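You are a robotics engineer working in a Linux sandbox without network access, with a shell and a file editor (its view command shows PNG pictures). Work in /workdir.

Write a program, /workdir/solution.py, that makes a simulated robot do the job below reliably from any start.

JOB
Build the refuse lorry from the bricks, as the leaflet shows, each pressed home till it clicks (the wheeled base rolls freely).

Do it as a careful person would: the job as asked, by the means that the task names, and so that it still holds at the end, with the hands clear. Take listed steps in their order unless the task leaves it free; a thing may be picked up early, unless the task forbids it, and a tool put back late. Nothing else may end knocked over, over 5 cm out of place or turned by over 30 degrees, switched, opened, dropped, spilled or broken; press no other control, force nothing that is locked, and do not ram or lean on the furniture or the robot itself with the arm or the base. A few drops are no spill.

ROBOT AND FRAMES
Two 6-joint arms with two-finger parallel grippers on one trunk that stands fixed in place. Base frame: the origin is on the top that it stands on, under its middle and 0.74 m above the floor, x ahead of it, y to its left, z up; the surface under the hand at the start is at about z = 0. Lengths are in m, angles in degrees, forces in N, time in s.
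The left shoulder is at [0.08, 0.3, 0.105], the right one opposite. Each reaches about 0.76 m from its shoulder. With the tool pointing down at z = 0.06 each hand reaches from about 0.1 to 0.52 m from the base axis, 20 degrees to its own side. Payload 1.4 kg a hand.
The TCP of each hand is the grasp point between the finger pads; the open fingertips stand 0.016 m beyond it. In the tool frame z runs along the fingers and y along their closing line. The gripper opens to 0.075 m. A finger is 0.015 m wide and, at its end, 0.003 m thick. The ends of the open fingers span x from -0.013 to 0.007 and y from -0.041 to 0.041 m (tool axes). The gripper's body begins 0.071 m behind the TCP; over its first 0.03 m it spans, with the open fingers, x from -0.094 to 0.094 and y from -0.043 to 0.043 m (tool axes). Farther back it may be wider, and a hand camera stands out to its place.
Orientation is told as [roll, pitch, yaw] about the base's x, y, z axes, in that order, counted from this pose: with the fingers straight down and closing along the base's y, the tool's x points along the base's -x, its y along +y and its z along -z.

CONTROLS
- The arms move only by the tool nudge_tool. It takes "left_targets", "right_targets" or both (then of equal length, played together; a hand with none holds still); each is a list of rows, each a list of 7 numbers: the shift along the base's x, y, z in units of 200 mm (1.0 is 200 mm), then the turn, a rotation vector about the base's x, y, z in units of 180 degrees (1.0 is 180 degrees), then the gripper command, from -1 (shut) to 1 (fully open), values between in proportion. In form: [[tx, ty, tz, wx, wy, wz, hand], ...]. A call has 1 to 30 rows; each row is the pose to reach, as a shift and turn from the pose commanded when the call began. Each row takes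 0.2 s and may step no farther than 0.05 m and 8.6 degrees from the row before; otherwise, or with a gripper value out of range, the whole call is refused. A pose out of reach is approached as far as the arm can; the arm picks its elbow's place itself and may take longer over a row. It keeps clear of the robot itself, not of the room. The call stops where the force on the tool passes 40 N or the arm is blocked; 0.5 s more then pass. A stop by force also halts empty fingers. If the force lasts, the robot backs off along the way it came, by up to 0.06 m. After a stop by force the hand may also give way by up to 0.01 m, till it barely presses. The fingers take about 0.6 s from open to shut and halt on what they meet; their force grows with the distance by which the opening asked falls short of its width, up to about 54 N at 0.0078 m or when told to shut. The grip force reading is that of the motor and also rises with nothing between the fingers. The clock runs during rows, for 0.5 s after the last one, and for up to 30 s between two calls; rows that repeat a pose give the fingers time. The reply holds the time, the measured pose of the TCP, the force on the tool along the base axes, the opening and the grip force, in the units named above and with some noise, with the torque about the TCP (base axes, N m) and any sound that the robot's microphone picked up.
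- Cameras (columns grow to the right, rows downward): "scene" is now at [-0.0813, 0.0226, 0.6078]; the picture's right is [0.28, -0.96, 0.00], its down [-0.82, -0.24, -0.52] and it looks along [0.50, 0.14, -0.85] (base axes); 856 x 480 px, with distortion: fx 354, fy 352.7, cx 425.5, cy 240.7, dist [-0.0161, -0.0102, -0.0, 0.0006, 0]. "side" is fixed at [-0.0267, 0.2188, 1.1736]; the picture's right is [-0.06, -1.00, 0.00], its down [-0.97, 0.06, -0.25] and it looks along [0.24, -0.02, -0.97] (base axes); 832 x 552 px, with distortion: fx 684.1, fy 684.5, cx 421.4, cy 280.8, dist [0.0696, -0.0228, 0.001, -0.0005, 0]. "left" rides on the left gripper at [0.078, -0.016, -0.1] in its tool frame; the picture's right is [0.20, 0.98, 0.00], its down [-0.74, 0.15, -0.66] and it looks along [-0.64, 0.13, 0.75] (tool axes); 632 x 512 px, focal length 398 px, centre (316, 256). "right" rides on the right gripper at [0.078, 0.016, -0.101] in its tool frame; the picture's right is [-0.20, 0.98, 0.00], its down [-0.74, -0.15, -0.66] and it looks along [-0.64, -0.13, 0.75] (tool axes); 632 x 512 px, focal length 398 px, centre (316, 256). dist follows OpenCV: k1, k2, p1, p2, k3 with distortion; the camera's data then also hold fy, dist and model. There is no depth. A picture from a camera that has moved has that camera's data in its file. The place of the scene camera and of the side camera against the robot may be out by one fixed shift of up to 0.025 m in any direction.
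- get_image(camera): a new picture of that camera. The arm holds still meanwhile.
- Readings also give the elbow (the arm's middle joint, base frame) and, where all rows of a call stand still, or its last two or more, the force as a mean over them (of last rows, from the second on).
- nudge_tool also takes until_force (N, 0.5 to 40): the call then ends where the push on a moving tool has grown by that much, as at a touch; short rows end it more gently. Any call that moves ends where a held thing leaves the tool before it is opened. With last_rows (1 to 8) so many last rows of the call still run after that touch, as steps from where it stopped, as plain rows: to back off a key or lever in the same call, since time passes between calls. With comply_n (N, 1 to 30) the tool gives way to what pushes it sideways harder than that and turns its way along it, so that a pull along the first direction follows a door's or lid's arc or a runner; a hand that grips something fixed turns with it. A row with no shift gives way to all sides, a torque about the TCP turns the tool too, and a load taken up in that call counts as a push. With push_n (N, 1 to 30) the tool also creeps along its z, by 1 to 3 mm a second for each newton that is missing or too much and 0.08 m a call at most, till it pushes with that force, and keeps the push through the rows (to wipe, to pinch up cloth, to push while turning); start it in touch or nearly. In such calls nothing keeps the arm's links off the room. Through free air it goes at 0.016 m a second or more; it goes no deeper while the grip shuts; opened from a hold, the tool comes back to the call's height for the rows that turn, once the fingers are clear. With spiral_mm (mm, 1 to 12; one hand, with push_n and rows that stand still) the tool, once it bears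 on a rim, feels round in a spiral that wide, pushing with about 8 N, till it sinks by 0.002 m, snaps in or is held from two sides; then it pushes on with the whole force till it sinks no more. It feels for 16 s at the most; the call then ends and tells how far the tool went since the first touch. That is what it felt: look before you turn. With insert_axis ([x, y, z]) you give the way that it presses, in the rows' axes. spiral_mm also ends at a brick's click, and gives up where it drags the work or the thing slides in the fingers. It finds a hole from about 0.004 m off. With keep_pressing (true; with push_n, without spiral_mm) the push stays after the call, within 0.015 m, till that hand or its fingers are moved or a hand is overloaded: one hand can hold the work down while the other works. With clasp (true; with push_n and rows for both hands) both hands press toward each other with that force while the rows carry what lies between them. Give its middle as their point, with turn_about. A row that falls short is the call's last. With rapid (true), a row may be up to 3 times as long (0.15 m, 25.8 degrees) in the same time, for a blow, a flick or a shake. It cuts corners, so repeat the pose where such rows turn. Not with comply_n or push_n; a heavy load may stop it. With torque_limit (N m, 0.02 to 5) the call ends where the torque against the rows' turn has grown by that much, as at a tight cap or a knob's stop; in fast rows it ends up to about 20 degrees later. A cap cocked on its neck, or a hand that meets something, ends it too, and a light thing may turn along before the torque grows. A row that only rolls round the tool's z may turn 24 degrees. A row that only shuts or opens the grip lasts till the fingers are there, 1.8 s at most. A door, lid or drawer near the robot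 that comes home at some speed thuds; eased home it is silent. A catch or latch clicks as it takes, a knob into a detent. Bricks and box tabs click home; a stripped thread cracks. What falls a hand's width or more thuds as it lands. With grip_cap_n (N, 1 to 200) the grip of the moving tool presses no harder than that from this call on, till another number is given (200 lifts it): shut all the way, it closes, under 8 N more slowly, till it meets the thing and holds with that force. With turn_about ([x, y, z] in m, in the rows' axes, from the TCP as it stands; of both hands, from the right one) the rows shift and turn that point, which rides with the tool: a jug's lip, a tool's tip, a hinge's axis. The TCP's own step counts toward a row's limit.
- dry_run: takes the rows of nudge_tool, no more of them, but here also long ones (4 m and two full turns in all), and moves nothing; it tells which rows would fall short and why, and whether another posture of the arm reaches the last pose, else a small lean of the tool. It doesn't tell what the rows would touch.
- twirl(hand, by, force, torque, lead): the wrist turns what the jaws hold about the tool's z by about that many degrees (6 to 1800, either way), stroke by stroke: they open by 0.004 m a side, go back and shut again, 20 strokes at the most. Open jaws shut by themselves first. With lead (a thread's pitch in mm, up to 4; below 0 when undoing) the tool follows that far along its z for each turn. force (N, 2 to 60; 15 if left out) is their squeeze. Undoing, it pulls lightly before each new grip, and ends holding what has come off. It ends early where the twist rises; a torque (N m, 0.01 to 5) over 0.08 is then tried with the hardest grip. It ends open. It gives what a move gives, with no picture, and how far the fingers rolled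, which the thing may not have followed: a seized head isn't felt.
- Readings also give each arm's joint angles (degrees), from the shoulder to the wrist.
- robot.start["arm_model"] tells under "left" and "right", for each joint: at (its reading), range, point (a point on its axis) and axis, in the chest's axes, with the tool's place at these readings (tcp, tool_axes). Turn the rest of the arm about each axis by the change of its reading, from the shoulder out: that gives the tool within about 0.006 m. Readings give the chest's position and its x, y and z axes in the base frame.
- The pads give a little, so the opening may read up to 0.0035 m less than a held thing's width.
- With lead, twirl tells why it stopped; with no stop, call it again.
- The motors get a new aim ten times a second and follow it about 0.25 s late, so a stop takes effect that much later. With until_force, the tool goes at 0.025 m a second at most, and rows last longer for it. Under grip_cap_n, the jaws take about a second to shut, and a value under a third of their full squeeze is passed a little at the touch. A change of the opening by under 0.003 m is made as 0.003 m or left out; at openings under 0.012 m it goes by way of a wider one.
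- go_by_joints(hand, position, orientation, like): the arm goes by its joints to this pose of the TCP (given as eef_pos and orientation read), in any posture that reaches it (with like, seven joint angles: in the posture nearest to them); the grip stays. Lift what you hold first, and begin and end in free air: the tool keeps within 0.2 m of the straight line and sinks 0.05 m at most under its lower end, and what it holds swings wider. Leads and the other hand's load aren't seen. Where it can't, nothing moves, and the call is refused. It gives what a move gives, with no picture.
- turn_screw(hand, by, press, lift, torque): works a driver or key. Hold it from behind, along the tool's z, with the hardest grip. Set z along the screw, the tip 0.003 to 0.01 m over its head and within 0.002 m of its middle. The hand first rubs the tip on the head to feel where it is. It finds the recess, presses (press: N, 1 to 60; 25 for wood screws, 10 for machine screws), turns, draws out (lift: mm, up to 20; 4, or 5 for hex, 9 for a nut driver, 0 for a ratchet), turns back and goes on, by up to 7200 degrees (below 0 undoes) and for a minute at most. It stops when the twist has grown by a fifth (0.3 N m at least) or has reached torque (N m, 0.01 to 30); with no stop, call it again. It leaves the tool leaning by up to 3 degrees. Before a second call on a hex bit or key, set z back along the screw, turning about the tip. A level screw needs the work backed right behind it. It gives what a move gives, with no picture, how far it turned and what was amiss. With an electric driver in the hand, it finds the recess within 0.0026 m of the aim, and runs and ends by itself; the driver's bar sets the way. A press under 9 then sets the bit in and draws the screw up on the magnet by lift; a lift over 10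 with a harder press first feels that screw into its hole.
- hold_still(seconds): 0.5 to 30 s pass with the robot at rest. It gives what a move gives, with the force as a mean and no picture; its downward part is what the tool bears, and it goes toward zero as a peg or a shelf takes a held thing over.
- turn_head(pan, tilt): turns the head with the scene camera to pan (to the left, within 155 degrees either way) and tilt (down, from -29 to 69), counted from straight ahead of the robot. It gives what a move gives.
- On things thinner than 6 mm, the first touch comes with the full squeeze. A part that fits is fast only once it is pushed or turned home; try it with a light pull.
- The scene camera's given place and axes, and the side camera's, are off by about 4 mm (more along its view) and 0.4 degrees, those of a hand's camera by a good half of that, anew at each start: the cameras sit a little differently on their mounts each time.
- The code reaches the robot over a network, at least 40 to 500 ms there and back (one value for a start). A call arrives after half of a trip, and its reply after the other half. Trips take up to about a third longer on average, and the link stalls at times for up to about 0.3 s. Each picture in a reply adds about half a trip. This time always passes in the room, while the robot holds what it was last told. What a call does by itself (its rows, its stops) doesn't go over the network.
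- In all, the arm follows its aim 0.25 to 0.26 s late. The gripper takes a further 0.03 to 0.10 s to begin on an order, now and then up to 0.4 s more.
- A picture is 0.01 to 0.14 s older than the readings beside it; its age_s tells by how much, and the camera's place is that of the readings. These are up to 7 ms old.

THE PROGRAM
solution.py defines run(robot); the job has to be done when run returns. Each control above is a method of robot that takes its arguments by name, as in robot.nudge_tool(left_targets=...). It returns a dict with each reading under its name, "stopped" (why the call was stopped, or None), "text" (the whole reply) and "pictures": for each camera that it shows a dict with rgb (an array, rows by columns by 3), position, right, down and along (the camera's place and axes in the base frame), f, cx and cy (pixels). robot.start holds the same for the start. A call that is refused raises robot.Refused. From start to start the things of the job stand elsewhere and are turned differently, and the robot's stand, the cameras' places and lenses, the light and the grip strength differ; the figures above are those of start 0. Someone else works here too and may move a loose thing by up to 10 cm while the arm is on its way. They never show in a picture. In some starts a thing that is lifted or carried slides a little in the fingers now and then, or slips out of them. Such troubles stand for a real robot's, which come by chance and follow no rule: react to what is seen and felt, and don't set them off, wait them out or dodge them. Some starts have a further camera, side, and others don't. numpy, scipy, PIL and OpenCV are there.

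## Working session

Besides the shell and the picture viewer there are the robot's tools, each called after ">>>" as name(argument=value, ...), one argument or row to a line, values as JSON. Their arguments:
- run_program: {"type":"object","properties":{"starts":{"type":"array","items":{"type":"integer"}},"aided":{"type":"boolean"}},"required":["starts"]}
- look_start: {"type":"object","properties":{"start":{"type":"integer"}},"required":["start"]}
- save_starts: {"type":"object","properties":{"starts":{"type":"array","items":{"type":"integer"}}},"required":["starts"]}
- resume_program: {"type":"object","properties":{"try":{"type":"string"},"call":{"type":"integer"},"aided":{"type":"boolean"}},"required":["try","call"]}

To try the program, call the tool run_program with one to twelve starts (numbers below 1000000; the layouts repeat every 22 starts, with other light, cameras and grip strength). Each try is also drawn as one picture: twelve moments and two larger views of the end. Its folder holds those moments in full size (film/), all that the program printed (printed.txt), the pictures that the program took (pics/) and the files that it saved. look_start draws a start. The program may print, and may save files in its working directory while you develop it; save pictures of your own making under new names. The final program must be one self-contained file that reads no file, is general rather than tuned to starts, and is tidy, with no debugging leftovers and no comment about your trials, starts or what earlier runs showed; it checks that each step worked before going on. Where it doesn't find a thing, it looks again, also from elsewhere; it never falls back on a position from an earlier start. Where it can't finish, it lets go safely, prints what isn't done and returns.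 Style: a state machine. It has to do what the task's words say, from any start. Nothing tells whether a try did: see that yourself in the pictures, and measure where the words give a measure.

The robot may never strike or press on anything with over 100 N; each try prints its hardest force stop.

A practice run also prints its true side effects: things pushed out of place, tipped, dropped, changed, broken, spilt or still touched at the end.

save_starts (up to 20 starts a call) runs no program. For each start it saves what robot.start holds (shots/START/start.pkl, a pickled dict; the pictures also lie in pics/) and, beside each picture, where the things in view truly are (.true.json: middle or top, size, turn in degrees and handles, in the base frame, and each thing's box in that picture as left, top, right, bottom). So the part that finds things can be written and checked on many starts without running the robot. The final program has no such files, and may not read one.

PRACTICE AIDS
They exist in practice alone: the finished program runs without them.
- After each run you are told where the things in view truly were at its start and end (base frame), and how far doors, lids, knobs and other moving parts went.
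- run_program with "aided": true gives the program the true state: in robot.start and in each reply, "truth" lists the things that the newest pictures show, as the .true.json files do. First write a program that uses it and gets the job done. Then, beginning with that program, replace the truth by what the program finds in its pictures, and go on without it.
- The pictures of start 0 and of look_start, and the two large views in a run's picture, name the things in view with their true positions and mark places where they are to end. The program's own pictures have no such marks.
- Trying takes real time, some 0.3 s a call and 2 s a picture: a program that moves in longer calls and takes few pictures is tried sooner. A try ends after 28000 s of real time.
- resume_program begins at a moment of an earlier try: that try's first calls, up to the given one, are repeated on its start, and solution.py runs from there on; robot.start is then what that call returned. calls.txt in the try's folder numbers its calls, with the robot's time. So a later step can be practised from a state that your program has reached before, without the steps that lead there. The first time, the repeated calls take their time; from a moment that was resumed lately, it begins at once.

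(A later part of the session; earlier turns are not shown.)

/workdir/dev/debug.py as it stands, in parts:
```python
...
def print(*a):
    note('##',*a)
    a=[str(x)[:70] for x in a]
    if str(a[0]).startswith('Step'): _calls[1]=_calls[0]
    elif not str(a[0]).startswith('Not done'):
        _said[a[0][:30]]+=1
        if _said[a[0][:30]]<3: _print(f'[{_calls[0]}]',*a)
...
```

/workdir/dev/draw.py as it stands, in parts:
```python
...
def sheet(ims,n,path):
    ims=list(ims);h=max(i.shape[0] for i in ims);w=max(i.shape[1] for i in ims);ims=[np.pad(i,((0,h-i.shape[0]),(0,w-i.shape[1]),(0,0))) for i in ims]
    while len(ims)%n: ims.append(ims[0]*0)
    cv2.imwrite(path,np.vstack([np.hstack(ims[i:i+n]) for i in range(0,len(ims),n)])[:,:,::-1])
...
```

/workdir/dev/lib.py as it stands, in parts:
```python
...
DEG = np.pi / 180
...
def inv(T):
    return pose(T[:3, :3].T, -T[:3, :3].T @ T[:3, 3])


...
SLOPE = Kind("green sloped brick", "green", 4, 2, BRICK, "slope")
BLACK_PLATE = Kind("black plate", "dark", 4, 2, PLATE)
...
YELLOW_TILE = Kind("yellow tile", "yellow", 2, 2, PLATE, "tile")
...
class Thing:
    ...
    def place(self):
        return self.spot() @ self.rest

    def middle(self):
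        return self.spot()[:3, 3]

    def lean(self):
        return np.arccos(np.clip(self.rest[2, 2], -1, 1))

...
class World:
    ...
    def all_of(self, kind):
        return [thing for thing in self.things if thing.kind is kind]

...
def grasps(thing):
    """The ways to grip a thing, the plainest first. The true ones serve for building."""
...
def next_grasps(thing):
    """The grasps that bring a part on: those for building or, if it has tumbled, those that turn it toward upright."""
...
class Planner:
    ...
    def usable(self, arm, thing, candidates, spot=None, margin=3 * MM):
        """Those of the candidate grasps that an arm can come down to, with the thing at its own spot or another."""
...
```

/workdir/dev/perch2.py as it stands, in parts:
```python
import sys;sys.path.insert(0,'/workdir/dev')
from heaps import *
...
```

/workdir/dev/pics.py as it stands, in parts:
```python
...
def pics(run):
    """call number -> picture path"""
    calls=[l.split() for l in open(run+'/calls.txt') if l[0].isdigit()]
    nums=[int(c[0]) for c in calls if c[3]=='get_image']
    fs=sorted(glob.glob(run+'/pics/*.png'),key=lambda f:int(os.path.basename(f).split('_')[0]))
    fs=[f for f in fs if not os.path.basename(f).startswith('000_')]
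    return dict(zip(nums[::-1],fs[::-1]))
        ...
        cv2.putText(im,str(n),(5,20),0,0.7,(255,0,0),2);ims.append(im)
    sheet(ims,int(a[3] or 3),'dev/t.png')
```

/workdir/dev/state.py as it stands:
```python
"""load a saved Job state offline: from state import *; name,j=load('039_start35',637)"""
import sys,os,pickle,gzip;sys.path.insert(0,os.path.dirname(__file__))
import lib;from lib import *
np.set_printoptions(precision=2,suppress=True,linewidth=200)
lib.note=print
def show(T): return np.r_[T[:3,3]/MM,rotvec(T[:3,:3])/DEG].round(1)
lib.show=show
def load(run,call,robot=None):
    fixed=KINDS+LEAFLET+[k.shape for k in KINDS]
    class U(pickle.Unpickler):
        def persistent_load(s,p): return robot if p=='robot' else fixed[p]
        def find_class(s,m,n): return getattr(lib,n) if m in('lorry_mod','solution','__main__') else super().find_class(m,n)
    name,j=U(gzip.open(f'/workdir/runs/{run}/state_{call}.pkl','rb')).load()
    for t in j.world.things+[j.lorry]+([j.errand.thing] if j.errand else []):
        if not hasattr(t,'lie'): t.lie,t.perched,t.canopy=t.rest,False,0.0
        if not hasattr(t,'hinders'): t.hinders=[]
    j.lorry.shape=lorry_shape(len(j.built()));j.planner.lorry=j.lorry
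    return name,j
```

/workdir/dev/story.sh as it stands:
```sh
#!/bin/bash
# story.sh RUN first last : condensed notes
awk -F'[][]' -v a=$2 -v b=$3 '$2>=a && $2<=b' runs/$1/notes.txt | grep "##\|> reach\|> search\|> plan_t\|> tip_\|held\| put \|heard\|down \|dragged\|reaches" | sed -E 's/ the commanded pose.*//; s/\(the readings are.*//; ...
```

>>> run_program(
  starts=[240,241,242,243,244,245,246,247],
  aided=true,
)

```text
start 240: the program ran to its end; ended at 1836 s after 1042 calls; force stops 1, the hardest at 40 N; side effects: none; picture: runs/054_start240/film.png
truly, at the start (base frame, m): dark grey wheeled base middle [0.397, 0.307, 0.018], turned 150.0 degrees; green two-by-four brick middle [0.259, 0.398, 0.012], turned 81.0 degrees; green two-by-four brick middle [0.439, 0.169, 0.012], turned 121.0 degrees; black two-by-four building plate middle [0.333, 0.115, 0.005], turned -74.0 degrees; black two-by-four building plate middle [0.108, 0.0, 0.005], turned 127.0 degrees; orange two-by-four brick middle [0.387, -0.253, 0.012], turned -103.0 degrees; white two-by-four building plate middle [0.212, 0.564, 0.005], turned -48.0 degrees; white two-by-four building plate middle [0.487, 0.437, 0.005], turned -85.0 degrees; green two-by-four brick middle [0.482, 0.691, 0.012], turned -89.0 degrees; green two-by-four brick middle [0.162, 0.447, 0.012], turned 0.0 degrees; green two-by-four sloped brick middle [0.447, 0.059, 0.012], turned -172.0 degrees; green two-by-four brick middle [0.332, -0.003, 0.012], turned 148.0 degrees; orange one-by-four brick middle [0.15, 0.655, 0.012], turned 89.0 degrees; orange one-by-four brick middle [0.491, 0.556, 0.012], turned -72.0 degrees; white one-by-four window frame middle [0.352, 0.531, 0.021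], turned -64.0 degrees; grey two-by-four building tile middle [0.171, 0.282, 0.003], turned 168.0 degrees
truly, at the end (base frame, m): dark grey wheeled base middle [0.379, 0.296, 0.018], turned 102.0 degrees; green two-by-four brick middle [0.395, 0.3, 0.069], turned -78.0 degrees; green two-by-four brick middle [0.364, 0.293, 0.044], turned 102.0 degrees; black two-by-four building plate middle [0.369, 0.343, 0.037], turned 12.0 degrees; black two-by-four building plate middle [0.389, 0.249, 0.037], turned -168.0 degrees; orange two-by-four brick middle [0.389, 0.249, 0.05], turned 12.0 degrees; white two-by-four building plate middle [0.383, 0.281, 0.057], turned -168.0 degrees; white two-by-four building plate middle [0.376, 0.312, 0.057], turned -168.0 degrees; green two-by-four brick middle [0.383, 0.281, 0.089], turned 12.0 degrees; green two-by-four brick middle [0.395, 0.299, 0.044], turned -78.0 degrees; green two-by-four sloped brick middle [0.376, 0.312, 0.089], turned 102.0 degrees; green two-by-four brick middle [0.364, 0.293, 0.069], turned -78.0 degrees; orange one-by-four brick middle [0.388, 0.257, 0.069], turned -168.0 degrees; orange one-by-four brick middle [0.388, 0.257, 0.089], turned -168.0 degrees; white one-by-four window frame middle [0.391, 0.241, 0.079], turned -168.0 degrees; grey two-by-four building tile middle [0.383, 0.281, 0.099], turned -168.0 degrees
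[56] grip: the wheeled base does not show in the hand
[57] The wheeled base has fallen.
[235] bring: the left arm fell short: stopped in row 13 (left hand): the hel
[236] The orange 2x4 brick has fallen.
[487] bring: test drop
[488] The green 2x4 brick has fallen.
[692] descend: the fingers did not get down beside the grey tile
[699] reach: the left arm has no free way
[708] descend: the grey tile is not where it was
[871] bring: test drop
[872] The blue 2x2 brick has fallen.
[944] bring: the left arm fell short: stopped in row 5 (left hand): the held
[945] The blue 2x2 brick has fallen.
placed 20 clicks 20 calls 1042 cpu 64

start 241: the program ran to its end; ended at 2859 s after 1566 calls; force stops 0; side effects: none; picture: runs/054_start241/film.png
truly, at the start (base frame, m): dark grey wheeled base middle [0.412, 0.217, 0.018], turned -106.0 degrees; green two-by-four brick middle [0.46, 0.343, 0.012], turned -69.0 degrees; green two-by-four brick middle [0.224, -0.185, 0.012], turned -103.0 degrees; black two-by-four building plate middle [0.514, 0.187, 0.005], turned -85.0 degrees; black two-by-four building plate middle [0.21, 0.125, 0.005], turned 136.0 degrees; orange two-by-four brick middle [0.481, -0.001, 0.012], turned 98.0 degrees; white two-by-four building plate middle [0.627, 0.633, 0.005], turned 164.0 degrees; white two-by-four building plate middle [0.299, 0.34, 0.005], turned -44.0 degrees; green two-by-four brick middle [0.402, 0.712, 0.012], turned 18.0 degrees; green two-by-four brick middle [0.501, 0.526, 0.012], turned 51.0 degrees; green two-by-four sloped brick middle [0.381, -0.155, 0.012], turned 171.0 degrees; green two-by-four brick middle [0.378, 0.037, 0.012], turned 60.0 degrees; orange one-by-four brick middle [0.427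, 0.464, 0.012], turned -71.0 degrees; orange one-by-four brick middle [0.275, 0.213, 0.012], turned 63.0 degrees; white one-by-four window frame middle [0.323, 0.729, 0.021], turned 121.0 degrees; grey two-by-four building tile middle [0.276, 0.425, 0.003], turned -35.0 degrees
truly, at the end (base frame, m): dark grey wheeled base middle [0.188, 0.557, 0.018], turned -24.0 degrees; green two-by-four brick middle [0.181, 0.542, 0.044], turned -24.0 degrees; green two-by-four brick middle [0.202, 0.55, 0.089], turned 66.0 degrees; black two-by-four building plate middle [0.144, 0.576, 0.037], turned 66.0 degrees; black two-by-four building plate middle [0.231, 0.538, 0.037], turned -114.0 degrees; orange two-by-four brick middle [0.232, 0.538, 0.05], turned -114.0 degrees; white two-by-four building plate middle [0.202, 0.55, 0.057], turned -114.0 degrees; white two-by-four building plate middle [0.173, 0.563, 0.057], turned -114.0 degrees; green two-by-four brick middle [0.181, 0.542, 0.069], turned -24.0 degrees; green two-by-four brick middle [0.194, 0.572, 0.069], turned -24.0 degrees; green two-by-four sloped brick middle [0.173, 0.563, 0.089], turned 156.0 degrees; green two-by-four brick middle [0.194, 0.572, 0.044], turned 156.0 degrees; orange one-by-four brick middle [0.224, 0.541, 0.069], turned -114.0 degrees; orange one-by-four brick middle [0.224, 0.541, 0.089], turned 66.0 degrees; white one-by-four window frame middle [0.239, 0.535, 0.079], turned -114.0 degrees; grey two-by-four building tile middle [0.202, 0.55, 0.099], turned -114.0 degrees
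[178] bring: test drop
[179] The black plate has fallen.
[364] reach: the orange 2x4 brick is not where it was
[430] bring: test drop
[431] The white plate has fallen.
[463] grip: the fingers closed to 73 mm on the wheeled base
[474] descend: the fingers did not get down beside the wheeled base
[789] bring: the left arm fell short: stopped in row 12 (left hand): the hel
[790] The green sloped brick has fallen.
[1024] The orange plate has fallen.
[1350] grip: the way to the wheeled base is no longer free
[1433] descend: the blue 2x2 brick is not where it was
placed 20 clicks 20 calls 1566 cpu 157

start 242: the program ran to its end; ended at 672 s after 327 calls; force stops 0; side effects: none; picture: runs/054_start242/film.png
truly, at the start (base frame, m): dark grey wheeled base middle [0.351, 0.19, 0.018], turned 114.0 degrees; green two-by-four brick middle [0.255, 0.603, 0.012], turned -91.0 degrees; green two-by-four brick middle [0.35, 0.018, 0.012], turned -77.0 degrees; black two-by-four building plate middle [0.113, -0.093, 0.005], turned 135.0 degrees; black two-by-four building plate middle [0.42, -0.242, 0.005], turned 108.0 degrees; orange two-by-four brick middle [0.206, 0.135, 0.012], turned 98.0 degrees; white two-by-four building plate middle [0.195, 0.364, 0.005], turned -78.0 degrees; white two-by-four building plate middle [0.387, 0.694, 0.005], turned 111.0 degrees; green two-by-four brick middle [0.462, 0.745, 0.012], turned 119.0 degrees; green two-by-four brick middle [0.476, 0.385, 0.012], turned 104.0 degrees; green two-by-four sloped brick middle [0.48, 0.112, 0.012], turned -131.0 degrees; green two-by-four brick middle [0.07, 0.169, 0.012], turned 23.0 degrees; orange one-by-four brick middle [0.496, 0.55, 0.012], turned 103.0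 degrees; orange one-by-four brick middle [0.127, 0.642, 0.012], turned -109.0 degrees; white one-by-four window frame middle [0.322, 0.515, 0.021], turned -163.0 degrees; grey two-by-four building tile middle [0.493, 0.196, 0.003], turned 122.0 degrees
truly, at the end (base frame, m): dark grey wheeled base middle [0.344, 0.207, 0.018], turned 74.0 degrees; green two-by-four brick middle [0.359, 0.203, 0.044], turned -106.0 degrees; green two-by-four brick middle [0.328, 0.212, 0.044], turned -106.0 degrees; black two-by-four building plate middle [0.371, 0.385, 0.016], turned 47.0 degrees; black two-by-four building plate middle [0.42, -0.242, 0.005], turned 108.0 degrees; orange two-by-four brick middle [0.206, 0.135, 0.012], turned 98.0 degrees; white two-by-four building plate middle [0.195, 0.364, 0.005], turned -78.0 degrees; white two-by-four building plate middle [0.387, 0.694, 0.005], turned 111.0 degrees; green two-by-four brick middle [0.462, 0.745, 0.012], turned 119.0 degrees; green two-by-four brick middle [0.177, -0.001, 0.012], turned -68.0 degrees; green two-by-four sloped brick middle [0.48, 0.112, 0.012], turned -131.0 degrees; green two-by-four brick middle [0.07, 0.169, 0.012], turned 23.0 degrees; orange one-by-four brick middle [0.496, 0.55, 0.012], turned 103.0 degrees; orange one-by-four brick middle [0.127, 0.642, 0.012], turned -109.0 degrees; white one-by-four window frame middle [0.322, 0.515, 0.021], turned -163.0 degrees; grey two-by-four building tile middle [0.493, 0.196, 0.003], turned 122.0 degrees
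[165] bring: test drop
[166] The black plate has fallen.
[324] choose_part: no hand can get at the black plate
[324] choose_part: no hand can get at the black plate
placed 2 clicks 2 calls 327 cpu 51

start 243: the program ran to its end; ended at 1834 s after 1147 calls; force stops 0; side effects: none; picture: runs/054_start243/film.png
truly, at the start (base frame, m): dark grey wheeled base middle [0.312, 0.204, 0.018], turned -79.0 degrees; green two-by-four brick middle [0.472, 0.394, 0.012], turned 81.0 degrees; green two-by-four brick middle [0.368, -0.266, 0.012], turned -136.0 degrees; black two-by-four building plate middle [0.497, -0.07, 0.005], turned 36.0 degrees; black two-by-four building plate middle [0.334, -0.006, 0.005], turned 175.0 degrees; orange two-by-four brick middle [0.439, 0.04, 0.012], turned -11.0 degrees; white two-by-four building plate middle [0.66, 0.659, 0.005], turned 67.0 degrees; white two-by-four building plate middle [0.321, 0.693, 0.005], turned 170.0 degrees; green two-by-four brick middle [0.416, 0.67, 0.012], turned 62.0 degrees; green two-by-four brick middle [0.189, 0.637, 0.012], turned -4.0 degrees; green two-by-four sloped brick middle [0.223, -0.148, 0.012], turned 93.0 degrees; green two-by-four brick middle [0.131, -0.052, 0.012], turned -127.0 degrees; orange one-by-four brick middle [0.184, 0.358, 0.012], turned -43.0 degrees; orange one-by-four brick middle [0.58, 0.57, 0.012], turned -118.0 degrees; white one-by-four window frame middle [0.409, 0.34, 0.021], turned -120.0 degrees; grey two-by-four building tile middle [0.28, 0.382, 0.003], turned 155.0 degrees
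truly, at the end (base frame, m): dark grey wheeled base middle [0.341, 0.215, 0.018], turned -109.0 degrees; green two-by-four brick middle [0.357, 0.21, 0.044], turned 71.0 degrees; green two-by-four brick middle [0.336, 0.2, 0.089], turned -19.0 degrees; black two-by-four building plate middle [0.326, 0.17, 0.037], turned -19.0 degrees; black two-by-four building plate middle [0.357, 0.261, 0.037], turned -19.0 degrees; orange two-by-four brick middle [0.326, 0.17, 0.05], turned 161.0 degrees; white two-by-four building plate middle [0.347, 0.23, 0.057], turned -19.0 degrees; white two-by-four building plate middle [0.336, 0.2, 0.057], turned 161.0 degrees; green two-by-four brick middle [0.357, 0.21, 0.069], turned -109.0 degrees; green two-by-four brick middle [0.326, 0.22, 0.044], turned -109.0 degrees; green two-by-four sloped brick middle [0.347, 0.23, 0.089], turned 71.0 degrees; green two-by-four brick middle [0.326, 0.22, 0.069], turned -109.0 degrees; orange one-by-four brick middle [0.329, 0.177, 0.069], turned 161.0 degrees; orange one-by-four brick middle [0.329, 0.177, 0.089], turned -19.0 degrees; white one-by-four window frame middle [0.323, 0.162, 0.079], turned -19.0 degrees; grey two-by-four building tile middle [0.336, 0.2, 0.099], turned -19.0 degrees
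[73] bring: test drop
[74] The green 2x4 brick has fallen.
[146] grip: the green 2x4 brick does not show in the hand
[147] The green 2x4 brick has fallen.
[434] grip: the green 2x4 brick does not show in the hand
[522] put_down: the right arm fell short: stopped in row 9 (right hand): the
[523] The green sloped brick has fallen.
[588] bring: test drop
[708] reach: the left arm has no free way
[737] The orange 1x4 brick has fallen.
placed 20 clicks 20 calls 1147 cpu 72

start 244: the program ran to its end; ended at 1578 s after 932 calls; force stops 1, the hardest at 40 N; side effects: none; picture: runs/054_start244/film.png
truly, at the start (base frame, m): dark grey wheeled base middle [0.397, 0.287, 0.018], turned 26.0 degrees; green two-by-four brick middle [0.421, 0.443, 0.012], turned -129.0 degrees; green two-by-four brick middle [0.197, 0.075, 0.012], turned -141.0 degrees; black two-by-four building plate middle [0.313, -0.247, 0.005], turned -27.0 degrees; black two-by-four building plate middle [0.22, -0.031, 0.005], turned 110.0 degrees; orange two-by-four brick middle [0.448, 0.048, 0.012], turned -118.0 degrees; white two-by-four building plate middle [0.154, 0.594, 0.005], turned -69.0 degrees; white two-by-four building plate middle [0.288, 0.623, 0.005], turned 170.0 degrees; green two-by-four brick middle [0.427, 0.581, 0.012], turned 167.0 degrees; green two-by-four brick middle [0.129, 0.674, 0.012], turned 168.0 degrees; green two-by-four sloped brick middle [0.389, 0.163, 0.012], turned 105.0 degrees; green two-by-four brick middle [0.057, -0.093, 0.012], turned -72.0 degrees; orange one-by-four brick middle [0.298, 0.471, 0.012], turned -141.0 degrees; orange one-by-four brick middle [0.601, 0.555, 0.012], turned -51.0 degrees; white one-by-four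 window frame middle [0.422, 0.753, 0.021], turned -137.0 degrees; grey two-by-four building tile middle [0.449, 0.661, 0.003], turned -81.0 degrees
truly, at the end (base frame, m): dark grey wheeled base middle [0.378, 0.305, 0.018], turned 89.0 degrees; green two-by-four brick middle [0.362, 0.305, 0.044], turned 89.0 degrees; green two-by-four brick middle [0.394, 0.305, 0.044], turned -91.0 degrees; black two-by-four building plate middle [0.377, 0.257, 0.037], turned -1.0 degrees; black two-by-four building plate middle [0.378, 0.353, 0.037], turned 179.0 degrees; orange two-by-four brick middle [0.377, 0.257, 0.05], turned -1.0 degrees; white two-by-four building plate middle [0.378, 0.321, 0.057], turned -1.0 degrees; white two-by-four building plate middle [0.377, 0.289, 0.057], turned -1.0 degrees; green two-by-four brick middle [0.394, 0.305, 0.069], turned 89.0 degrees; green two-by-four brick middle [0.362, 0.305, 0.069], turned 89.0 degrees; green two-by-four sloped brick middle [0.378, 0.321, 0.089], turned 89.0 degrees; green two-by-four brick middle [0.377, 0.289, 0.089], turned 179.0 degrees; orange one-by-four brick middle [0.377, 0.265, 0.069], turned -1.0 degrees; orange one-by-four brick middle [0.377, 0.265, 0.089], turned 179.0 degrees; white one-by-four window frame middle [0.377, 0.249, 0.079], turned -1.0 degrees; grey two-by-four building tile middle [0.378, 0.289, 0.099], turned 179.0 degrees
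[153] bring: test drop
[154] The black plate has fallen.
[209] reach: the black plate is not where it was
[378] bring: test drop
[379] The green 2x4 brick has fallen.
[820] The blue 2x2 brick has fallen.
placed 20 clicks 20 calls 932 cpu 61

start 245: the program ran to its end; ended at 1900 s after 1124 calls; force stops 1, the hardest at 40 N; side effects: none; picture: runs/054_start245/film.png
truly, at the start (base frame, m): dark grey wheeled base middle [0.338, 0.219, 0.018], turned 156.0 degrees; green two-by-four brick middle [0.278, 0.4, 0.012], turned 142.0 degrees; green two-by-four brick middle [0.321, -0.02, 0.012], turned -172.0 degrees; black two-by-four building plate middle [0.161, -0.142, 0.005], turned -177.0 degrees; black two-by-four building plate middle [0.398, 0.056, 0.005], turned 168.0 degrees; orange two-by-four brick middle [0.25, -0.117, 0.012], turned 105.0 degrees; white two-by-four building plate middle [0.254, 0.542, 0.005], turned -111.0 degrees; white two-by-four building plate middle [0.141, 0.41, 0.005], turned 4.0 degrees; green two-by-four brick middle [0.175, 0.667, 0.012], turned 179.0 degrees; green two-by-four brick middle [0.162, 0.245, 0.012], turned -62.0 degrees; green two-by-four sloped brick middle [0.181, 0.129, 0.012], turned -19.0 degrees; green two-by-four brick middle [0.1, 0.143, 0.012], turned 104.0 degrees; orange one-by-four brick middle [0.346, 0.492, 0.012], turned 178.0 degrees; orange one-by-four brick middle [0.152, 0.489, 0.012], turned -10.0 degrees; white one-by-four window frame middle [0.537, 0.47, 0.021], turned -94.0 degrees; grey two-by-four building tile middle [0.475, 0.597, 0.003], turned 45.0 degrees
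truly, at the end (base frame, m): dark grey wheeled base middle [0.353, 0.266, 0.018], turned 83.0 degrees; green two-by-four brick middle [0.369, 0.264, 0.044], turned 83.0 degrees; green two-by-four brick middle [0.369, 0.264, 0.069], turned 83.0 degrees; black two-by-four building plate middle [0.359, 0.314, 0.037], turned -7.0 degrees; black two-by-four building plate middle [0.348, 0.218, 0.037], turned -7.0 degrees; orange two-by-four brick middle [0.348, 0.218, 0.05], turned -7.0 degrees; white two-by-four building plate middle [0.351, 0.25, 0.057], turned -7.0 degrees; white two-by-four building plate middle [0.355, 0.282, 0.057], turned -7.0 degrees; green two-by-four brick middle [0.351, 0.25, 0.089], turned 173.0 degrees; green two-by-four brick middle [0.337, 0.268, 0.044], turned -97.0 degrees; green two-by-four sloped brick middle [0.355, 0.282, 0.089], turned 83.0 degrees; green two-by-four brick middle [0.337, 0.268, 0.069], turned -97.0 degrees; orange one-by-four brick middle [0.349, 0.226, 0.069], turned -7.0 degrees; orange one-by-four brick middle [0.349, 0.226, 0.089], turned 173.0 degrees; white one-by-four window frame middle [0.347, 0.21, 0.079], turned 173.0 degrees; grey two-by-four building tile middle [0.351, 0.25, 0.099], turned 173.0 degrees
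[145] bring: test drop
[146] The black plate has fallen.
[177] bring: the black plate sits badly in the fingers
[252] descend: the black plate is not where it was
[295] bring: the black plate sits badly in the fingers
[382] reach: the left arm has no free way
[414] reach: the left arm has no free way
[423] descend: the left arm fell short: out of reach
[565] bring: test drop
[566] The green 2x4 brick has fallen.
[599] reach: the green 2x4 brick is not where it was
[936] The blue 2x2 brick has fallen.
[1053] bring: the yellow tile sits badly in the fingers
placed 20 clicks 20 calls 1124 cpu 75

start 246: the program ran to its end; ended at 1664 s after 997 calls; force stops 1, the hardest at 40 N; side effects: none; picture: runs/054_start246/film.png
truly, at the start (base frame, m): dark grey wheeled base middle [0.406, 0.267, 0.018], turned -41.0 degrees; green two-by-four brick middle [0.312, 0.398, 0.012], turned -14.0 degrees; green two-by-four brick middle [0.083, 0.035, 0.012], turned -75.0 degrees; black two-by-four building plate middle [0.389, -0.093, 0.005], turned 9.0 degrees; black two-by-four building plate middle [0.324, -0.205, 0.005], turned 116.0 degrees; orange two-by-four brick middle [0.429, 0.142, 0.012], turned 149.0 degrees; white two-by-four building plate middle [0.314, 0.619, 0.005], turned 136.0 degrees; white two-by-four building plate middle [0.228, 0.471, 0.005], turned 151.0 degrees; green two-by-four brick middle [0.593, 0.564, 0.012], turned -44.0 degrees; green two-by-four brick middle [0.455, 0.417, 0.012], turned 80.0 degrees; green two-by-four sloped brick middle [0.233, 0.278, 0.012], turned 112.0 degrees; green two-by-four brick middle [0.307, -0.016, 0.012], turned -139.0 degrees; orange one-by-four brick middle [0.317, 0.499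, 0.012], turned -17.0 degrees; orange one-by-four brick middle [0.231, 0.738, 0.012], turned 112.0 degrees; white one-by-four window frame middle [0.388, 0.577, 0.021], turned 87.0 degrees; grey two-by-four building tile middle [0.317, 0.127, 0.003], turned 11.0 degrees
truly, at the end (base frame, m): dark grey wheeled base middle [0.15, 0.605, 0.018], turned -19.0 degrees; green two-by-four brick middle [0.155, 0.62, 0.044], turned -19.0 degrees; green two-by-four brick middle [0.165, 0.599, 0.089], turned 71.0 degrees; black two-by-four building plate middle [0.104, 0.62, 0.037], turned -109.0 degrees; black two-by-four building plate middle [0.195, 0.589, 0.037], turned -109.0 degrees; orange two-by-four brick middle [0.195, 0.589, 0.05], turned -109.0 degrees; white two-by-four building plate middle [0.135, 0.61, 0.057], turned 71.0 degrees; white two-by-four building plate middle [0.165, 0.599, 0.057], turned -109.0 degrees; green two-by-four brick middle [0.145, 0.59, 0.069], turned 161.0 degrees; green two-by-four brick middle [0.144, 0.589, 0.044], turned 161.0 degrees; green two-by-four sloped brick middle [0.135, 0.61, 0.089], turned 161.0 degrees; green two-by-four brick middle [0.155, 0.62, 0.069], turned 161.0 degrees; orange one-by-four brick middle [0.188, 0.592, 0.069], turned -109.0 degrees; orange one-by-four brick middle [0.187, 0.592, 0.089], turned -109.0 degrees; white one-by-four window frame middle [0.203, 0.587, 0.079], turned 71.0 degrees; grey two-by-four building tile middle [0.165, 0.6, 0.099], turned 71.0 degrees
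[82] bring: test drop
[83] The green 2x4 brick has fallen.
[122] descend: the green 2x4 brick is not where it was
[174] reach: the green 2x4 brick is not where it was
[187] reach: the green 2x4 brick is not where it was
[507] bring: test drop
[508] The green 2x4 brick has fallen.
[885] reach: the left arm has no free way
[986] The yellow tile has fallen.
[994] choose_part: no hand can get at the yellow tile
[994] choose_part: no hand can get at the yellow tile
placed 18 clicks 18 calls 997 cpu 98

start 247: the program ran to its end; ended at 1830 s after 875 calls; force stops 0; side effects: none; picture: runs/054_start247/film.png
truly, at the start (base frame, m): dark grey wheeled base middle [0.412, 0.237, 0.018], turned 128.0 degrees; green two-by-four brick middle [0.375, 0.608, 0.012], turned 144.0 degrees; green two-by-four brick middle [0.461, 0.086, 0.012], turned -149.0 degrees; black two-by-four building plate middle [0.366, 0.081, 0.005], turned -17.0 degrees; black two-by-four building plate middle [0.28, -0.095, 0.005], turned -63.0 degrees; orange two-by-four brick middle [0.459, -0.067, 0.012], turned 56.0 degrees; white two-by-four building plate middle [0.161, 0.427, 0.005], turned -174.0 degrees; white two-by-four building plate middle [0.489, 0.366, 0.005], turned 102.0 degrees; green two-by-four brick middle [0.474, 0.511, 0.012], turned 151.0 degrees; green two-by-four brick middle [0.245, 0.395, 0.012], turned 83.0 degrees; green two-by-four sloped brick middle [0.163, -0.073, 0.012], turned -64.0 degrees; green two-by-four brick middle [0.278, 0.265, 0.012], turned 76.0 degrees; orange one-by-four brick middle [0.09, 0.493, 0.012], turned 42.0 degrees; orange one-by-four brick middle [0.24, 0.184, 0.012], turned 153.0 degrees; white one-by-four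 window frame middle [0.515, 0.649, 0.021], turned 76.0 degrees; grey two-by-four building tile middle [0.394, 0.773, 0.003], turned -86.0 degrees
truly, at the end (base frame, m): dark grey wheeled base middle [0.388, 0.233, 0.018], turned 78.0 degrees; green two-by-four brick middle [0.375, 0.608, 0.012], turned 144.0 degrees; green two-by-four brick middle [0.404, 0.23, 0.044], turned -102.0 degrees; black two-by-four building plate middle [0.399, 0.28, 0.037], turned 168.0 degrees; black two-by-four building plate middle [0.378, 0.186, 0.037], turned -12.0 degrees; orange two-by-four brick middle [0.378, 0.186, 0.05], turned 168.0 degrees; white two-by-four building plate middle [0.385, 0.217, 0.057], turned -12.0 degrees; white two-by-four building plate middle [0.392, 0.249, 0.057], turned -12.0 degrees; green two-by-four brick middle [0.404, 0.23, 0.069], turned 78.0 degrees; green two-by-four brick middle [0.373, 0.236, 0.069], turned -102.0 degrees; green two-by-four sloped brick middle [0.115, -0.009, 0.006], turned 10.0 degrees; green two-by-four brick middle [0.373, 0.236, 0.044], turned 78.0 degrees; orange one-by-four brick middle [0.09, 0.493, 0.012], turned 42.0 degrees; orange one-by-four brick middle [0.235, 0.18, 0.012], turned 143.0 degrees; white one-by-four window frame middle [0.515, 0.649, 0.021], turned 76.0 degrees; grey two-by-four building tile middle [0.394, 0.773, 0.003], turned -86.0 degrees
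[283] bring: test drop
[284] The orange 2x4 brick has fallen.
[556] bring: test drop
[557] The green sloped brick has fallen.
[589] drag: the green sloped brick is not where it was
[599] drag: the green sloped brick is not where it was
[803] reach: the green sloped brick is not where it was
[844] reach: the green sloped brick is not where it was
placed 9 clicks 9 calls 875 cpu 288
```

```bash
cd /workdir; grep -h -B2 "!!.*force" runs/054_*/notes.txt | cut -c1-220; echo; dev/story.sh 054_start242 160 330 150; echo; dev/story.sh 054_start246 980 1000 150; echo; dev/story.sh 054_start247 550 700 150 | grep -v "down \|held\|put "; ls runs/054_start242/*.pkl runs/054_start246/state_9* runs/054_start247/state_[5-8]* | tr '\n' ' '
```

```text
[565]   sank 4.8
[566]    nudge_tool ['heard: click']
[566] !! nudge_tool ['t: 1001.0', "left joints allow a turn about the tool's z of: [40.0, -200.0]", 'heard: click', 'stops so far: 1, the hardest at 40 N', 'stopped in row 3 (left hand): the force on the tool passed its 
--
[424]   at [-0.1  0.1  3.2 -1.  -0.1 -0. ] (0.82, 0.54, 0.78, 0.91)
[425]    nudge_tool ['heard: click']
[425] !! nudge_tool ['t: 748.5', "left joints allow a turn about the tool's z of: [120.0, -120.0]", 'heard: click', 'stops so far: 1, the hardest at 40 N', 'stopped in row 8 (left hand): the force on the tool passed its 
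--
[99]   at [-0.1  0.2  3.3  0.3 -0.1 -0. ] (0.83, 0.5, 0.78, 0.9)
[100]    nudge_tool ['heard: click']
[100] !! nudge_tool ['t: 210.4', "left joints allow a turn about the tool's z of: [120.0, -130.0]", 'heard: click', 'stops so far: 1, the hardest at 40 N', 'stopped in row 8 (left hand): the force on the tool passed its 
--
[585]   at [-0.1  0.1  3.1 -0.5 -0.1  0. ] (0.83, 0.55, 0.8, 0.91)
[586]    nudge_tool ['heard: click']
[586] !! nudge_tool ['t: 991.1', "left joints allow a turn about the tool's z of: [120.0, -120.0]", 'heard: click', 'stops so far: 1, the hardest at 40 N', 'stopped in row 8 (left hand): the force on the tool passed its 

[160] down [ 0.6 1. -0.1 0. 0.1 -0.3] [ 0.2 -0.2 5.4]
[163] held 0.0628 0.61 [-0.2 -0.1 -0.1 0.3 -0.4 -0.1]
[164] ## DROP 2 [46. 4. 0.]
[165] ## bring: test drop
[166] ## The black plate has fallen.
[168] > search
[228] > plan_tipping
[228] > reach left wheeled base [ 0.34 0.21 -107.34] tilt 0 w 0.064 to [ 0.34 0.21 -107.34]
[234] down [-1.1 -1.9 -0.1 0.2 -0.1 0. ] [-0.5 -0.7 0.9]
[237] held 0.063 0.67 [-1.4 -0.6 0.6 -0.2 -0.1 0.1]
[237] > tip_out
[246] > put_down 36
[249] put [ 1.1 -1.8 -0.5 0.5 -0. -0.1] [-1.2 0.1 6.4]
[252] > search
[254] > reach left black plate [ 0.37 0.32 -176.31] tilt 40 w 0.064 to [ 0.37 0.39 46.19]
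[261] down [ 1.2 1.9 -0.4 -0.2 0. -0.2] [-0.7 1.1 5.2]
[264] held 0.0629 0.76 [-0.4 -1.4 -1.3 -0.5 -0.1 -0. ]
[264] > put_down 38
[268] put [-1. 0. 1.3 -0.2 -0.5 0. ] [-1.3 0.9 3.3]
[271] > search
[278] > reach left yellow tile [ 0.27 0.38 21.55] tilt 0 w 0.032 to [ 0.24 0.57 -32.95]
[283] down [ 0.8 1.8 1.7 -0.5 0.1 0.2] [-1.7 0. 5.4]
[286] held 0.0308 0.92 [ 0.4 1.3 1.4 -1.1 -0.1 0.1]
[286] > put_down 43
[289] put [ 0.9 -0.6 0.5 -0.1 0.1 0. ] [-0.2 0.6 5. ]
[292] > reach left blue 2x2 brick [ 0.45 0.31 28.69] tilt 0 w 0.032 to [ 0.25 0.04 -53.31]
[298] down [ 0.9 -0.8 -2.7 0.6 -0. 0.2] [-0.2 -0.1 0.9]
[301] held 0.0305 0.73 [ 1.2 -0.2 -3.6 0.7 0.4 0.2]
[301] > put_down 43
[304] put [ 0.9 1. 0.2 0. 0.1 -0.1] [-0.9 -0.2 4.6]
[307] > reach left green 2x4 brick [ 0.48 0.39 103.85] tilt 0 w 0.032 to [ 0.18 -0. -69.03]
[314] down [-0.5 0.8 -2.4 -0. 0.1 0.2] [0.4 0.2 1.1]
[317] held 0.0305 0.74 [ 1.3 -0.4 -2.8 0.3 -0.2 0. ]
[317] > put_down 45
[321] put [ 1.6 0.4 -1. 0. 0.1 -0.4] [-0.6 0.4 6.8]
[324] ## choose_part: no hand can get at the black plate
[324] > search
[324] ## choose_part: no hand can get at the black plate
[324] > search
[324] ## choose_part: no hand can get at the black plate
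[324] > search
[324] ## choose_part: no hand can get at the black plate
[324] > search
[324] ## choose_part: no hand can get at the black plate
[324] > search
[324] ## choose_part: no hand can get at the black plate
[324] > search
[324] ## choose_part: no hand can get at the black plate
[324] > search
[324] ## choose_part: no hand can get at the black plate
[324] > search
[324] ## choose_part: no hand can get at the black plate
[324] > search
[324] ## choose_part: no hand can get at the black plate
[324] > search
[324] ## choose_part: no hand can get at the black plate
[324] > search
[324] ## choose_part: no hand can get at the black plate
[324] > search
[324] ## choose_part: no hand can get at the black plate
[324] > search
[324] ## choose_part: no hand can get at the black plate
[324] > search
[324] ## choose_part: no hand can get at the black plate
[324] > search
[324] ## choose_part: no hand can get at the black plate
[324] > search
[324] ## choose_part: no hand can get at the black plate
[324] > search
[324] ## choose_part: no hand can get at the black plate
[324] > search
[324] ## choose_part: no hand can get at the black plate
[324] > search
[324] ## choose_part: no hand can get at the black plate
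[324] > search
[324] ## choose_part: no hand can get at the black plate
[324] > search
[324] ## choose_part: no hand can get at the black plate
[324] > search
[324] ## choose_part: no hand can get at the black plate
[324] > search
[324] ## choose_part: no hand can get at the black plate
[327] ## Not done: step 3, black plate.
[327] ## Not done: step 4, orange 2x4 brick.
[327] ## Not done: step 4, white plate.
[327] ## Not done: step 5, green 2x4 brick.
[327] ## Not done: step 6, green sloped brick.
[327] ## Not done: step 6, green 2x4 brick.
[327] ## Not done: step 7, orange 1x4 brick.
[327] ## Not done: step 7, window frame.
[327] ## Not done: step 8, grey tile.
[327] ## Not done: step 8, orange plate.
[327] ## Not done: step 9, blue 2x2 brick.
[327] ## Not done: step 10, yellow tile.
[327] ## Not done: step 10, yellow round brick.

[981] held 0.0309 0.97 [ 2.5 -0.2 2.1 -0.1 -0. -0.2]
[984] ## DROP 18 [-39. -2. 0.]
[985] ## bring: test drop
[986] ## The yellow tile has fallen.
[988] > search
[994] ## choose_part: no hand can get at the yellow tile
[994] > search
[994] ## choose_part: no hand can get at the yellow tile
[994] > search
[994] ## choose_part: no hand can get at the yellow tile
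[994] > search
[994] ## choose_part: no hand can get at the yellow tile
[994] > search
[994] ## choose_part: no hand can get at the yellow tile
[994] > search
[994] ## choose_part: no hand can get at the yellow tile
[994] > search
[994] ## choose_part: no hand can get at the yellow tile
[994] > search
[994] ## choose_part: no hand can get at the yellow tile
[994] > search
[994] ## choose_part: no hand can get at the yellow tile
[994] > search
[994] ## choose_part: no hand can get at the yellow tile
[994] > search
[994] ## choose_part: no hand can get at the yellow tile
[994] > search
[994] ## choose_part: no hand can get at the yellow tile
[994] > search
[994] ## choose_part: no hand can get at the yellow tile
[994] > search
[994] ## choose_part: no hand can get at the yellow tile
[994] > search
[994] ## choose_part: no hand can get at the yellow tile
[994] > search
[994] ## choose_part: no hand can get at the yellow tile
[994] > search
[994] ## choose_part: no hand can get at the yellow tile
[994] > search
[994] ## choose_part: no hand can get at the yellow tile
[994] > search
[994] ## choose_part: no hand can get at the yellow tile
[994] > search
[994] ## choose_part: no hand can get at the yellow tile
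[994] > search
[994] ## choose_part: no hand can get at the yellow tile
[994] > search
[994] ## choose_part: no hand can get at the yellow tile
[994] > search
[994] ## choose_part: no hand can get at the yellow tile
[994] > search
[994] ## choose_part: no hand can get at the yellow tile
[997] ## Not done: step 10, yellow tile.
[997] ## Not done: step 10, yellow round brick.

[555] ## DROP 9 [ 15. -30. 0.]
[556] ## bring: test drop
[557] ## The green sloped brick has fallen.
[559] > search
[566] > reach left green sloped brick [ 0.18 0.25 32.81] tilt 24 w 0.064 to [ 0.15 -0. -74.18]
[582] > reach left green sloped brick [ 0.15 0. -74.86] tilt 0 w 0.0 to [ 0.19 0.01 -74.86]
[587] dragged [ 1.3 -0.1 5.4 0.1 0.3 -0.4] [-1.5 1.2 -0.4]
[589] ## drag: the green sloped brick is not where it was
[592] > reach left green sloped brick [ 0.15 0. -74.97] tilt 15 w 0.0 to [ 0.19 0.01 -74.97]
[597] dragged [ 8. -0.6 4.6 0. 1.8 -0.6] [-1.3 1.7 -0.8]
[599] ## drag: the green sloped brick is not where it was
[602] > reach left green sloped brick [ 0.15 0. -74.75] tilt 20 w 0.0 to [ 0.2 0.06 -74.75]
[606] dragged [-0.1 4.8 5.6 -0.5 0.4 -0.3] [ 1.1 -1.7 -0.2]
[608] ## drag: the green sloped brick is not where it was
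[611] > reach left green sloped brick [ 0.15 0. -74.82] tilt 20 w 0.0 to [ 0.19 0.01 -74.82]
[616] dragged [ 3.8 0.2 4.9 0.4 0.6 -0.2] [-1.4 2.1 0.1]
[618] ## drag: the green sloped brick is not where it was
[621] > reach left green sloped brick [ 0.15 0. -74.86] tilt 20 w 0.0 to [ 0.19 0.01 -74.86]
[625] dragged [-6.4 4.8 4.8 -0.8 -1.1 -0.1] [-1.6 1.5 -0.9]
[627] ## drag: the green sloped brick is not where it was
[630] > reach left green sloped brick [ 0.15 0. -74.75] tilt 30 w 0.0 to [ 0.19 0.01 -74.75]
[635] dragged [12.2 -0.7 5.7 -0.1 2.4 -0.3] [-1.9 1. -0.4]
[637] ## drag: the green sloped brick is not where it was
[640] > reach left green sloped brick [ 0.15 0. -73.73] tilt 20 w 0.0 to [ 0.19 0.01 -73.73]
[646] dragged [-6.8 0.3 5.5 -0.5 -1.7 -0.6] [-2.3 1.7 -0.1]
[648] > reach left green sloped brick [ 0.15 0. -73.72] tilt 25 w 0.0 to [ 0.19 0.01 -73.72]
[652] dragged [ 5.6 4.5 3.8 -1. 1.2 -0.4] [-1.6 1.9 0.3]
[654] ## drag: the green sloped brick is not where it was
[657] > reach left green sloped brick [ 0.15 0. -73.81] tilt 25 w 0.0 to [ 0.2 0.06 -73.81]
[662] dragged [ 5.8 -5.1 4. 1.2 1.2 -1.1] [ 0.9 -1.3 -0.1]
[664] ## drag: the green sloped brick is not where it was
[667] > reach left green sloped brick [ 0.15 0. -73.97] tilt 25 w 0.0 to [ 0.18 0.02 -73.97]
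[672] dragged [-0.5 6.9 5.1 -1.2 -0. -0.4] [-1.8 2.2 0.1]
[674] ## drag: the green sloped brick is not where it was
[677] > reach left green sloped brick [ 0.15 0. -73.8 ] tilt 44 w 0.0 to [ 0.18 0.02 -73.8 ]
[682] dragged [19.5 -0.7 -0.9 0.1 3.7 -0.8] [ 0.8 -1.3 -0.4]
[684] ## drag: the green sloped brick is not where it was
[687] > reach left green sloped brick [ 0.15 0. -73.49] tilt 25 w 0.0 to [ 0.19 0.01 -73.49]
[693] dragged [-5.3 5.8 6. -1.4 -1. -0.7] [-2.6 0.5 1.1]
[695] > reach left green sloped brick [ 0.15 0. -73.45] tilt 36 w 0.0 to [ 0.18 0.02 -73.45]
[700] dragged [13. 2. 3.7 -0.9 2.4 -1. ] [-1.3 0.2 -0.2]
runs/054_start242/map.pkl runs/054_start242/start.pkl runs/054_start242/state_101.pkl runs/054_start242/state_111.pkl runs/054_start242/state_135.pkl runs/054_start242/state_165.pkl runs/054_start242/state_324.pkl runs/054_start242/state_81.pkl runs/054_start246/state_919.pkl runs/054_start246/state_928.pkl runs/054_start246/state_947.pkl runs/054_start246/state_95.pkl runs/054_start246/state_985.pkl runs/054_start246/state_994.pkl runs/054_start247/state_503.pkl runs/054_start247/state_522.pkl runs/054_start247/state_556.pkl runs/054_start247/state_589.pkl runs/054_start247/state_599.pkl runs/054_start247/state_608.pkl runs/054_start247/state_618.pkl runs/054_start247/state_627.pkl runs/054_start247/state_637.pkl runs/054_start247/state_654.pkl runs/054_start247/state_664.pkl runs/054_start247/state_674.pkl runs/054_start247/state_684.pkl runs/054_start247/state_702.pkl runs/054_start247/state_711.pkl runs/054_start247/state_721.pkl runs/054_start247/state_730.pkl runs/054_start247/state_739.pkl runs/054_start247/state_748.pkl runs/054_start247/state_759.pkl runs/054_start247/state_770.pkl runs/054_start247/state_780.pkl runs/054_start247/state_789.pkl runs/054_start247/state_798.pkl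 runs/054_start247/state_803.pkl runs/054_start247/state_844.pkl 
```

```bash
cd /workdir && export OMP_NUM_THREADS=1 && cat > /tmp/f.py <<'E'
import sys;sys.path.insert(0,'/workdir/dev')
from state import *
import pics as PP
ims=[]
for run,ks in (('054_start242',(270,278)),('054_start246',(987,995)),('054_start247',(560,590))):
    P=PP.pics('runs/'+run);ks=[k for k in sorted(P) if ks[0]<=k<=ks[1]]
    for n in (ks[:2]+ks[-2:]):
        im=PP.load(P[n])['rgb'][0:440,90:540];im=cv2.resize((255*(im/255.)**.8).astype(np.uint8),(300,294),interpolation=cv2.INTER_AREA);cv2.putText(im,run[-3:]+' '+str(n),(2,14),0,.5,(255,0,0),1);ims.append(im)
PP.sheet(ims,4,'dev/t.png')
for run,c,kind in (('054_start242',324,BLACK_PLATE),('054_start246',994,YELLOW_TILE),('054_start247',599,SLOPE)):
    name,j=load(run,c);p=j.planner
    for t in j.world.all_of(kind):
        print(run,t.perched,show(t.rest),t.middle(),round(t.lean()/DEG),len(grasps(t)),len(next_grasps(t)),[len(list(p.usable(a,t,grasps(t)))) for a in j.arms],show(inv(j.lorry.place())@t.place()))
E
python3 /tmp/f.py
```

```text
054_start242 False [0. 0. 0. 0. 0. 0.] [ 0.42 -0.24  0.  ] 0 156 2 [4, 79] [ 410.3  204.     0.    -0.    -0.  -145.5]
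054_start242 True [  0.1   3.2  36.7  95.7  22.  -22. ] [0.36 0.38 0.  ] 97 0 0 [0, 0] [-173.   -32.7   36.7   -0.8  114.1   89.2]
054_start246 False [0. 0. 0. 0. 0. 0.] [-0.05  0.59  0.  ] 0 156 4 [0, 0] [-184.9  -82.3    0.    -0.    -0.  -115.8]
054_start247 False [ -0.    6.3  15.2 138.6   0.    0. ] [0.15 0.   0.  ] 139 78 88 [18, 4] [ 268.9 -183.7   15.2  135.2   33.4   12.6]
```

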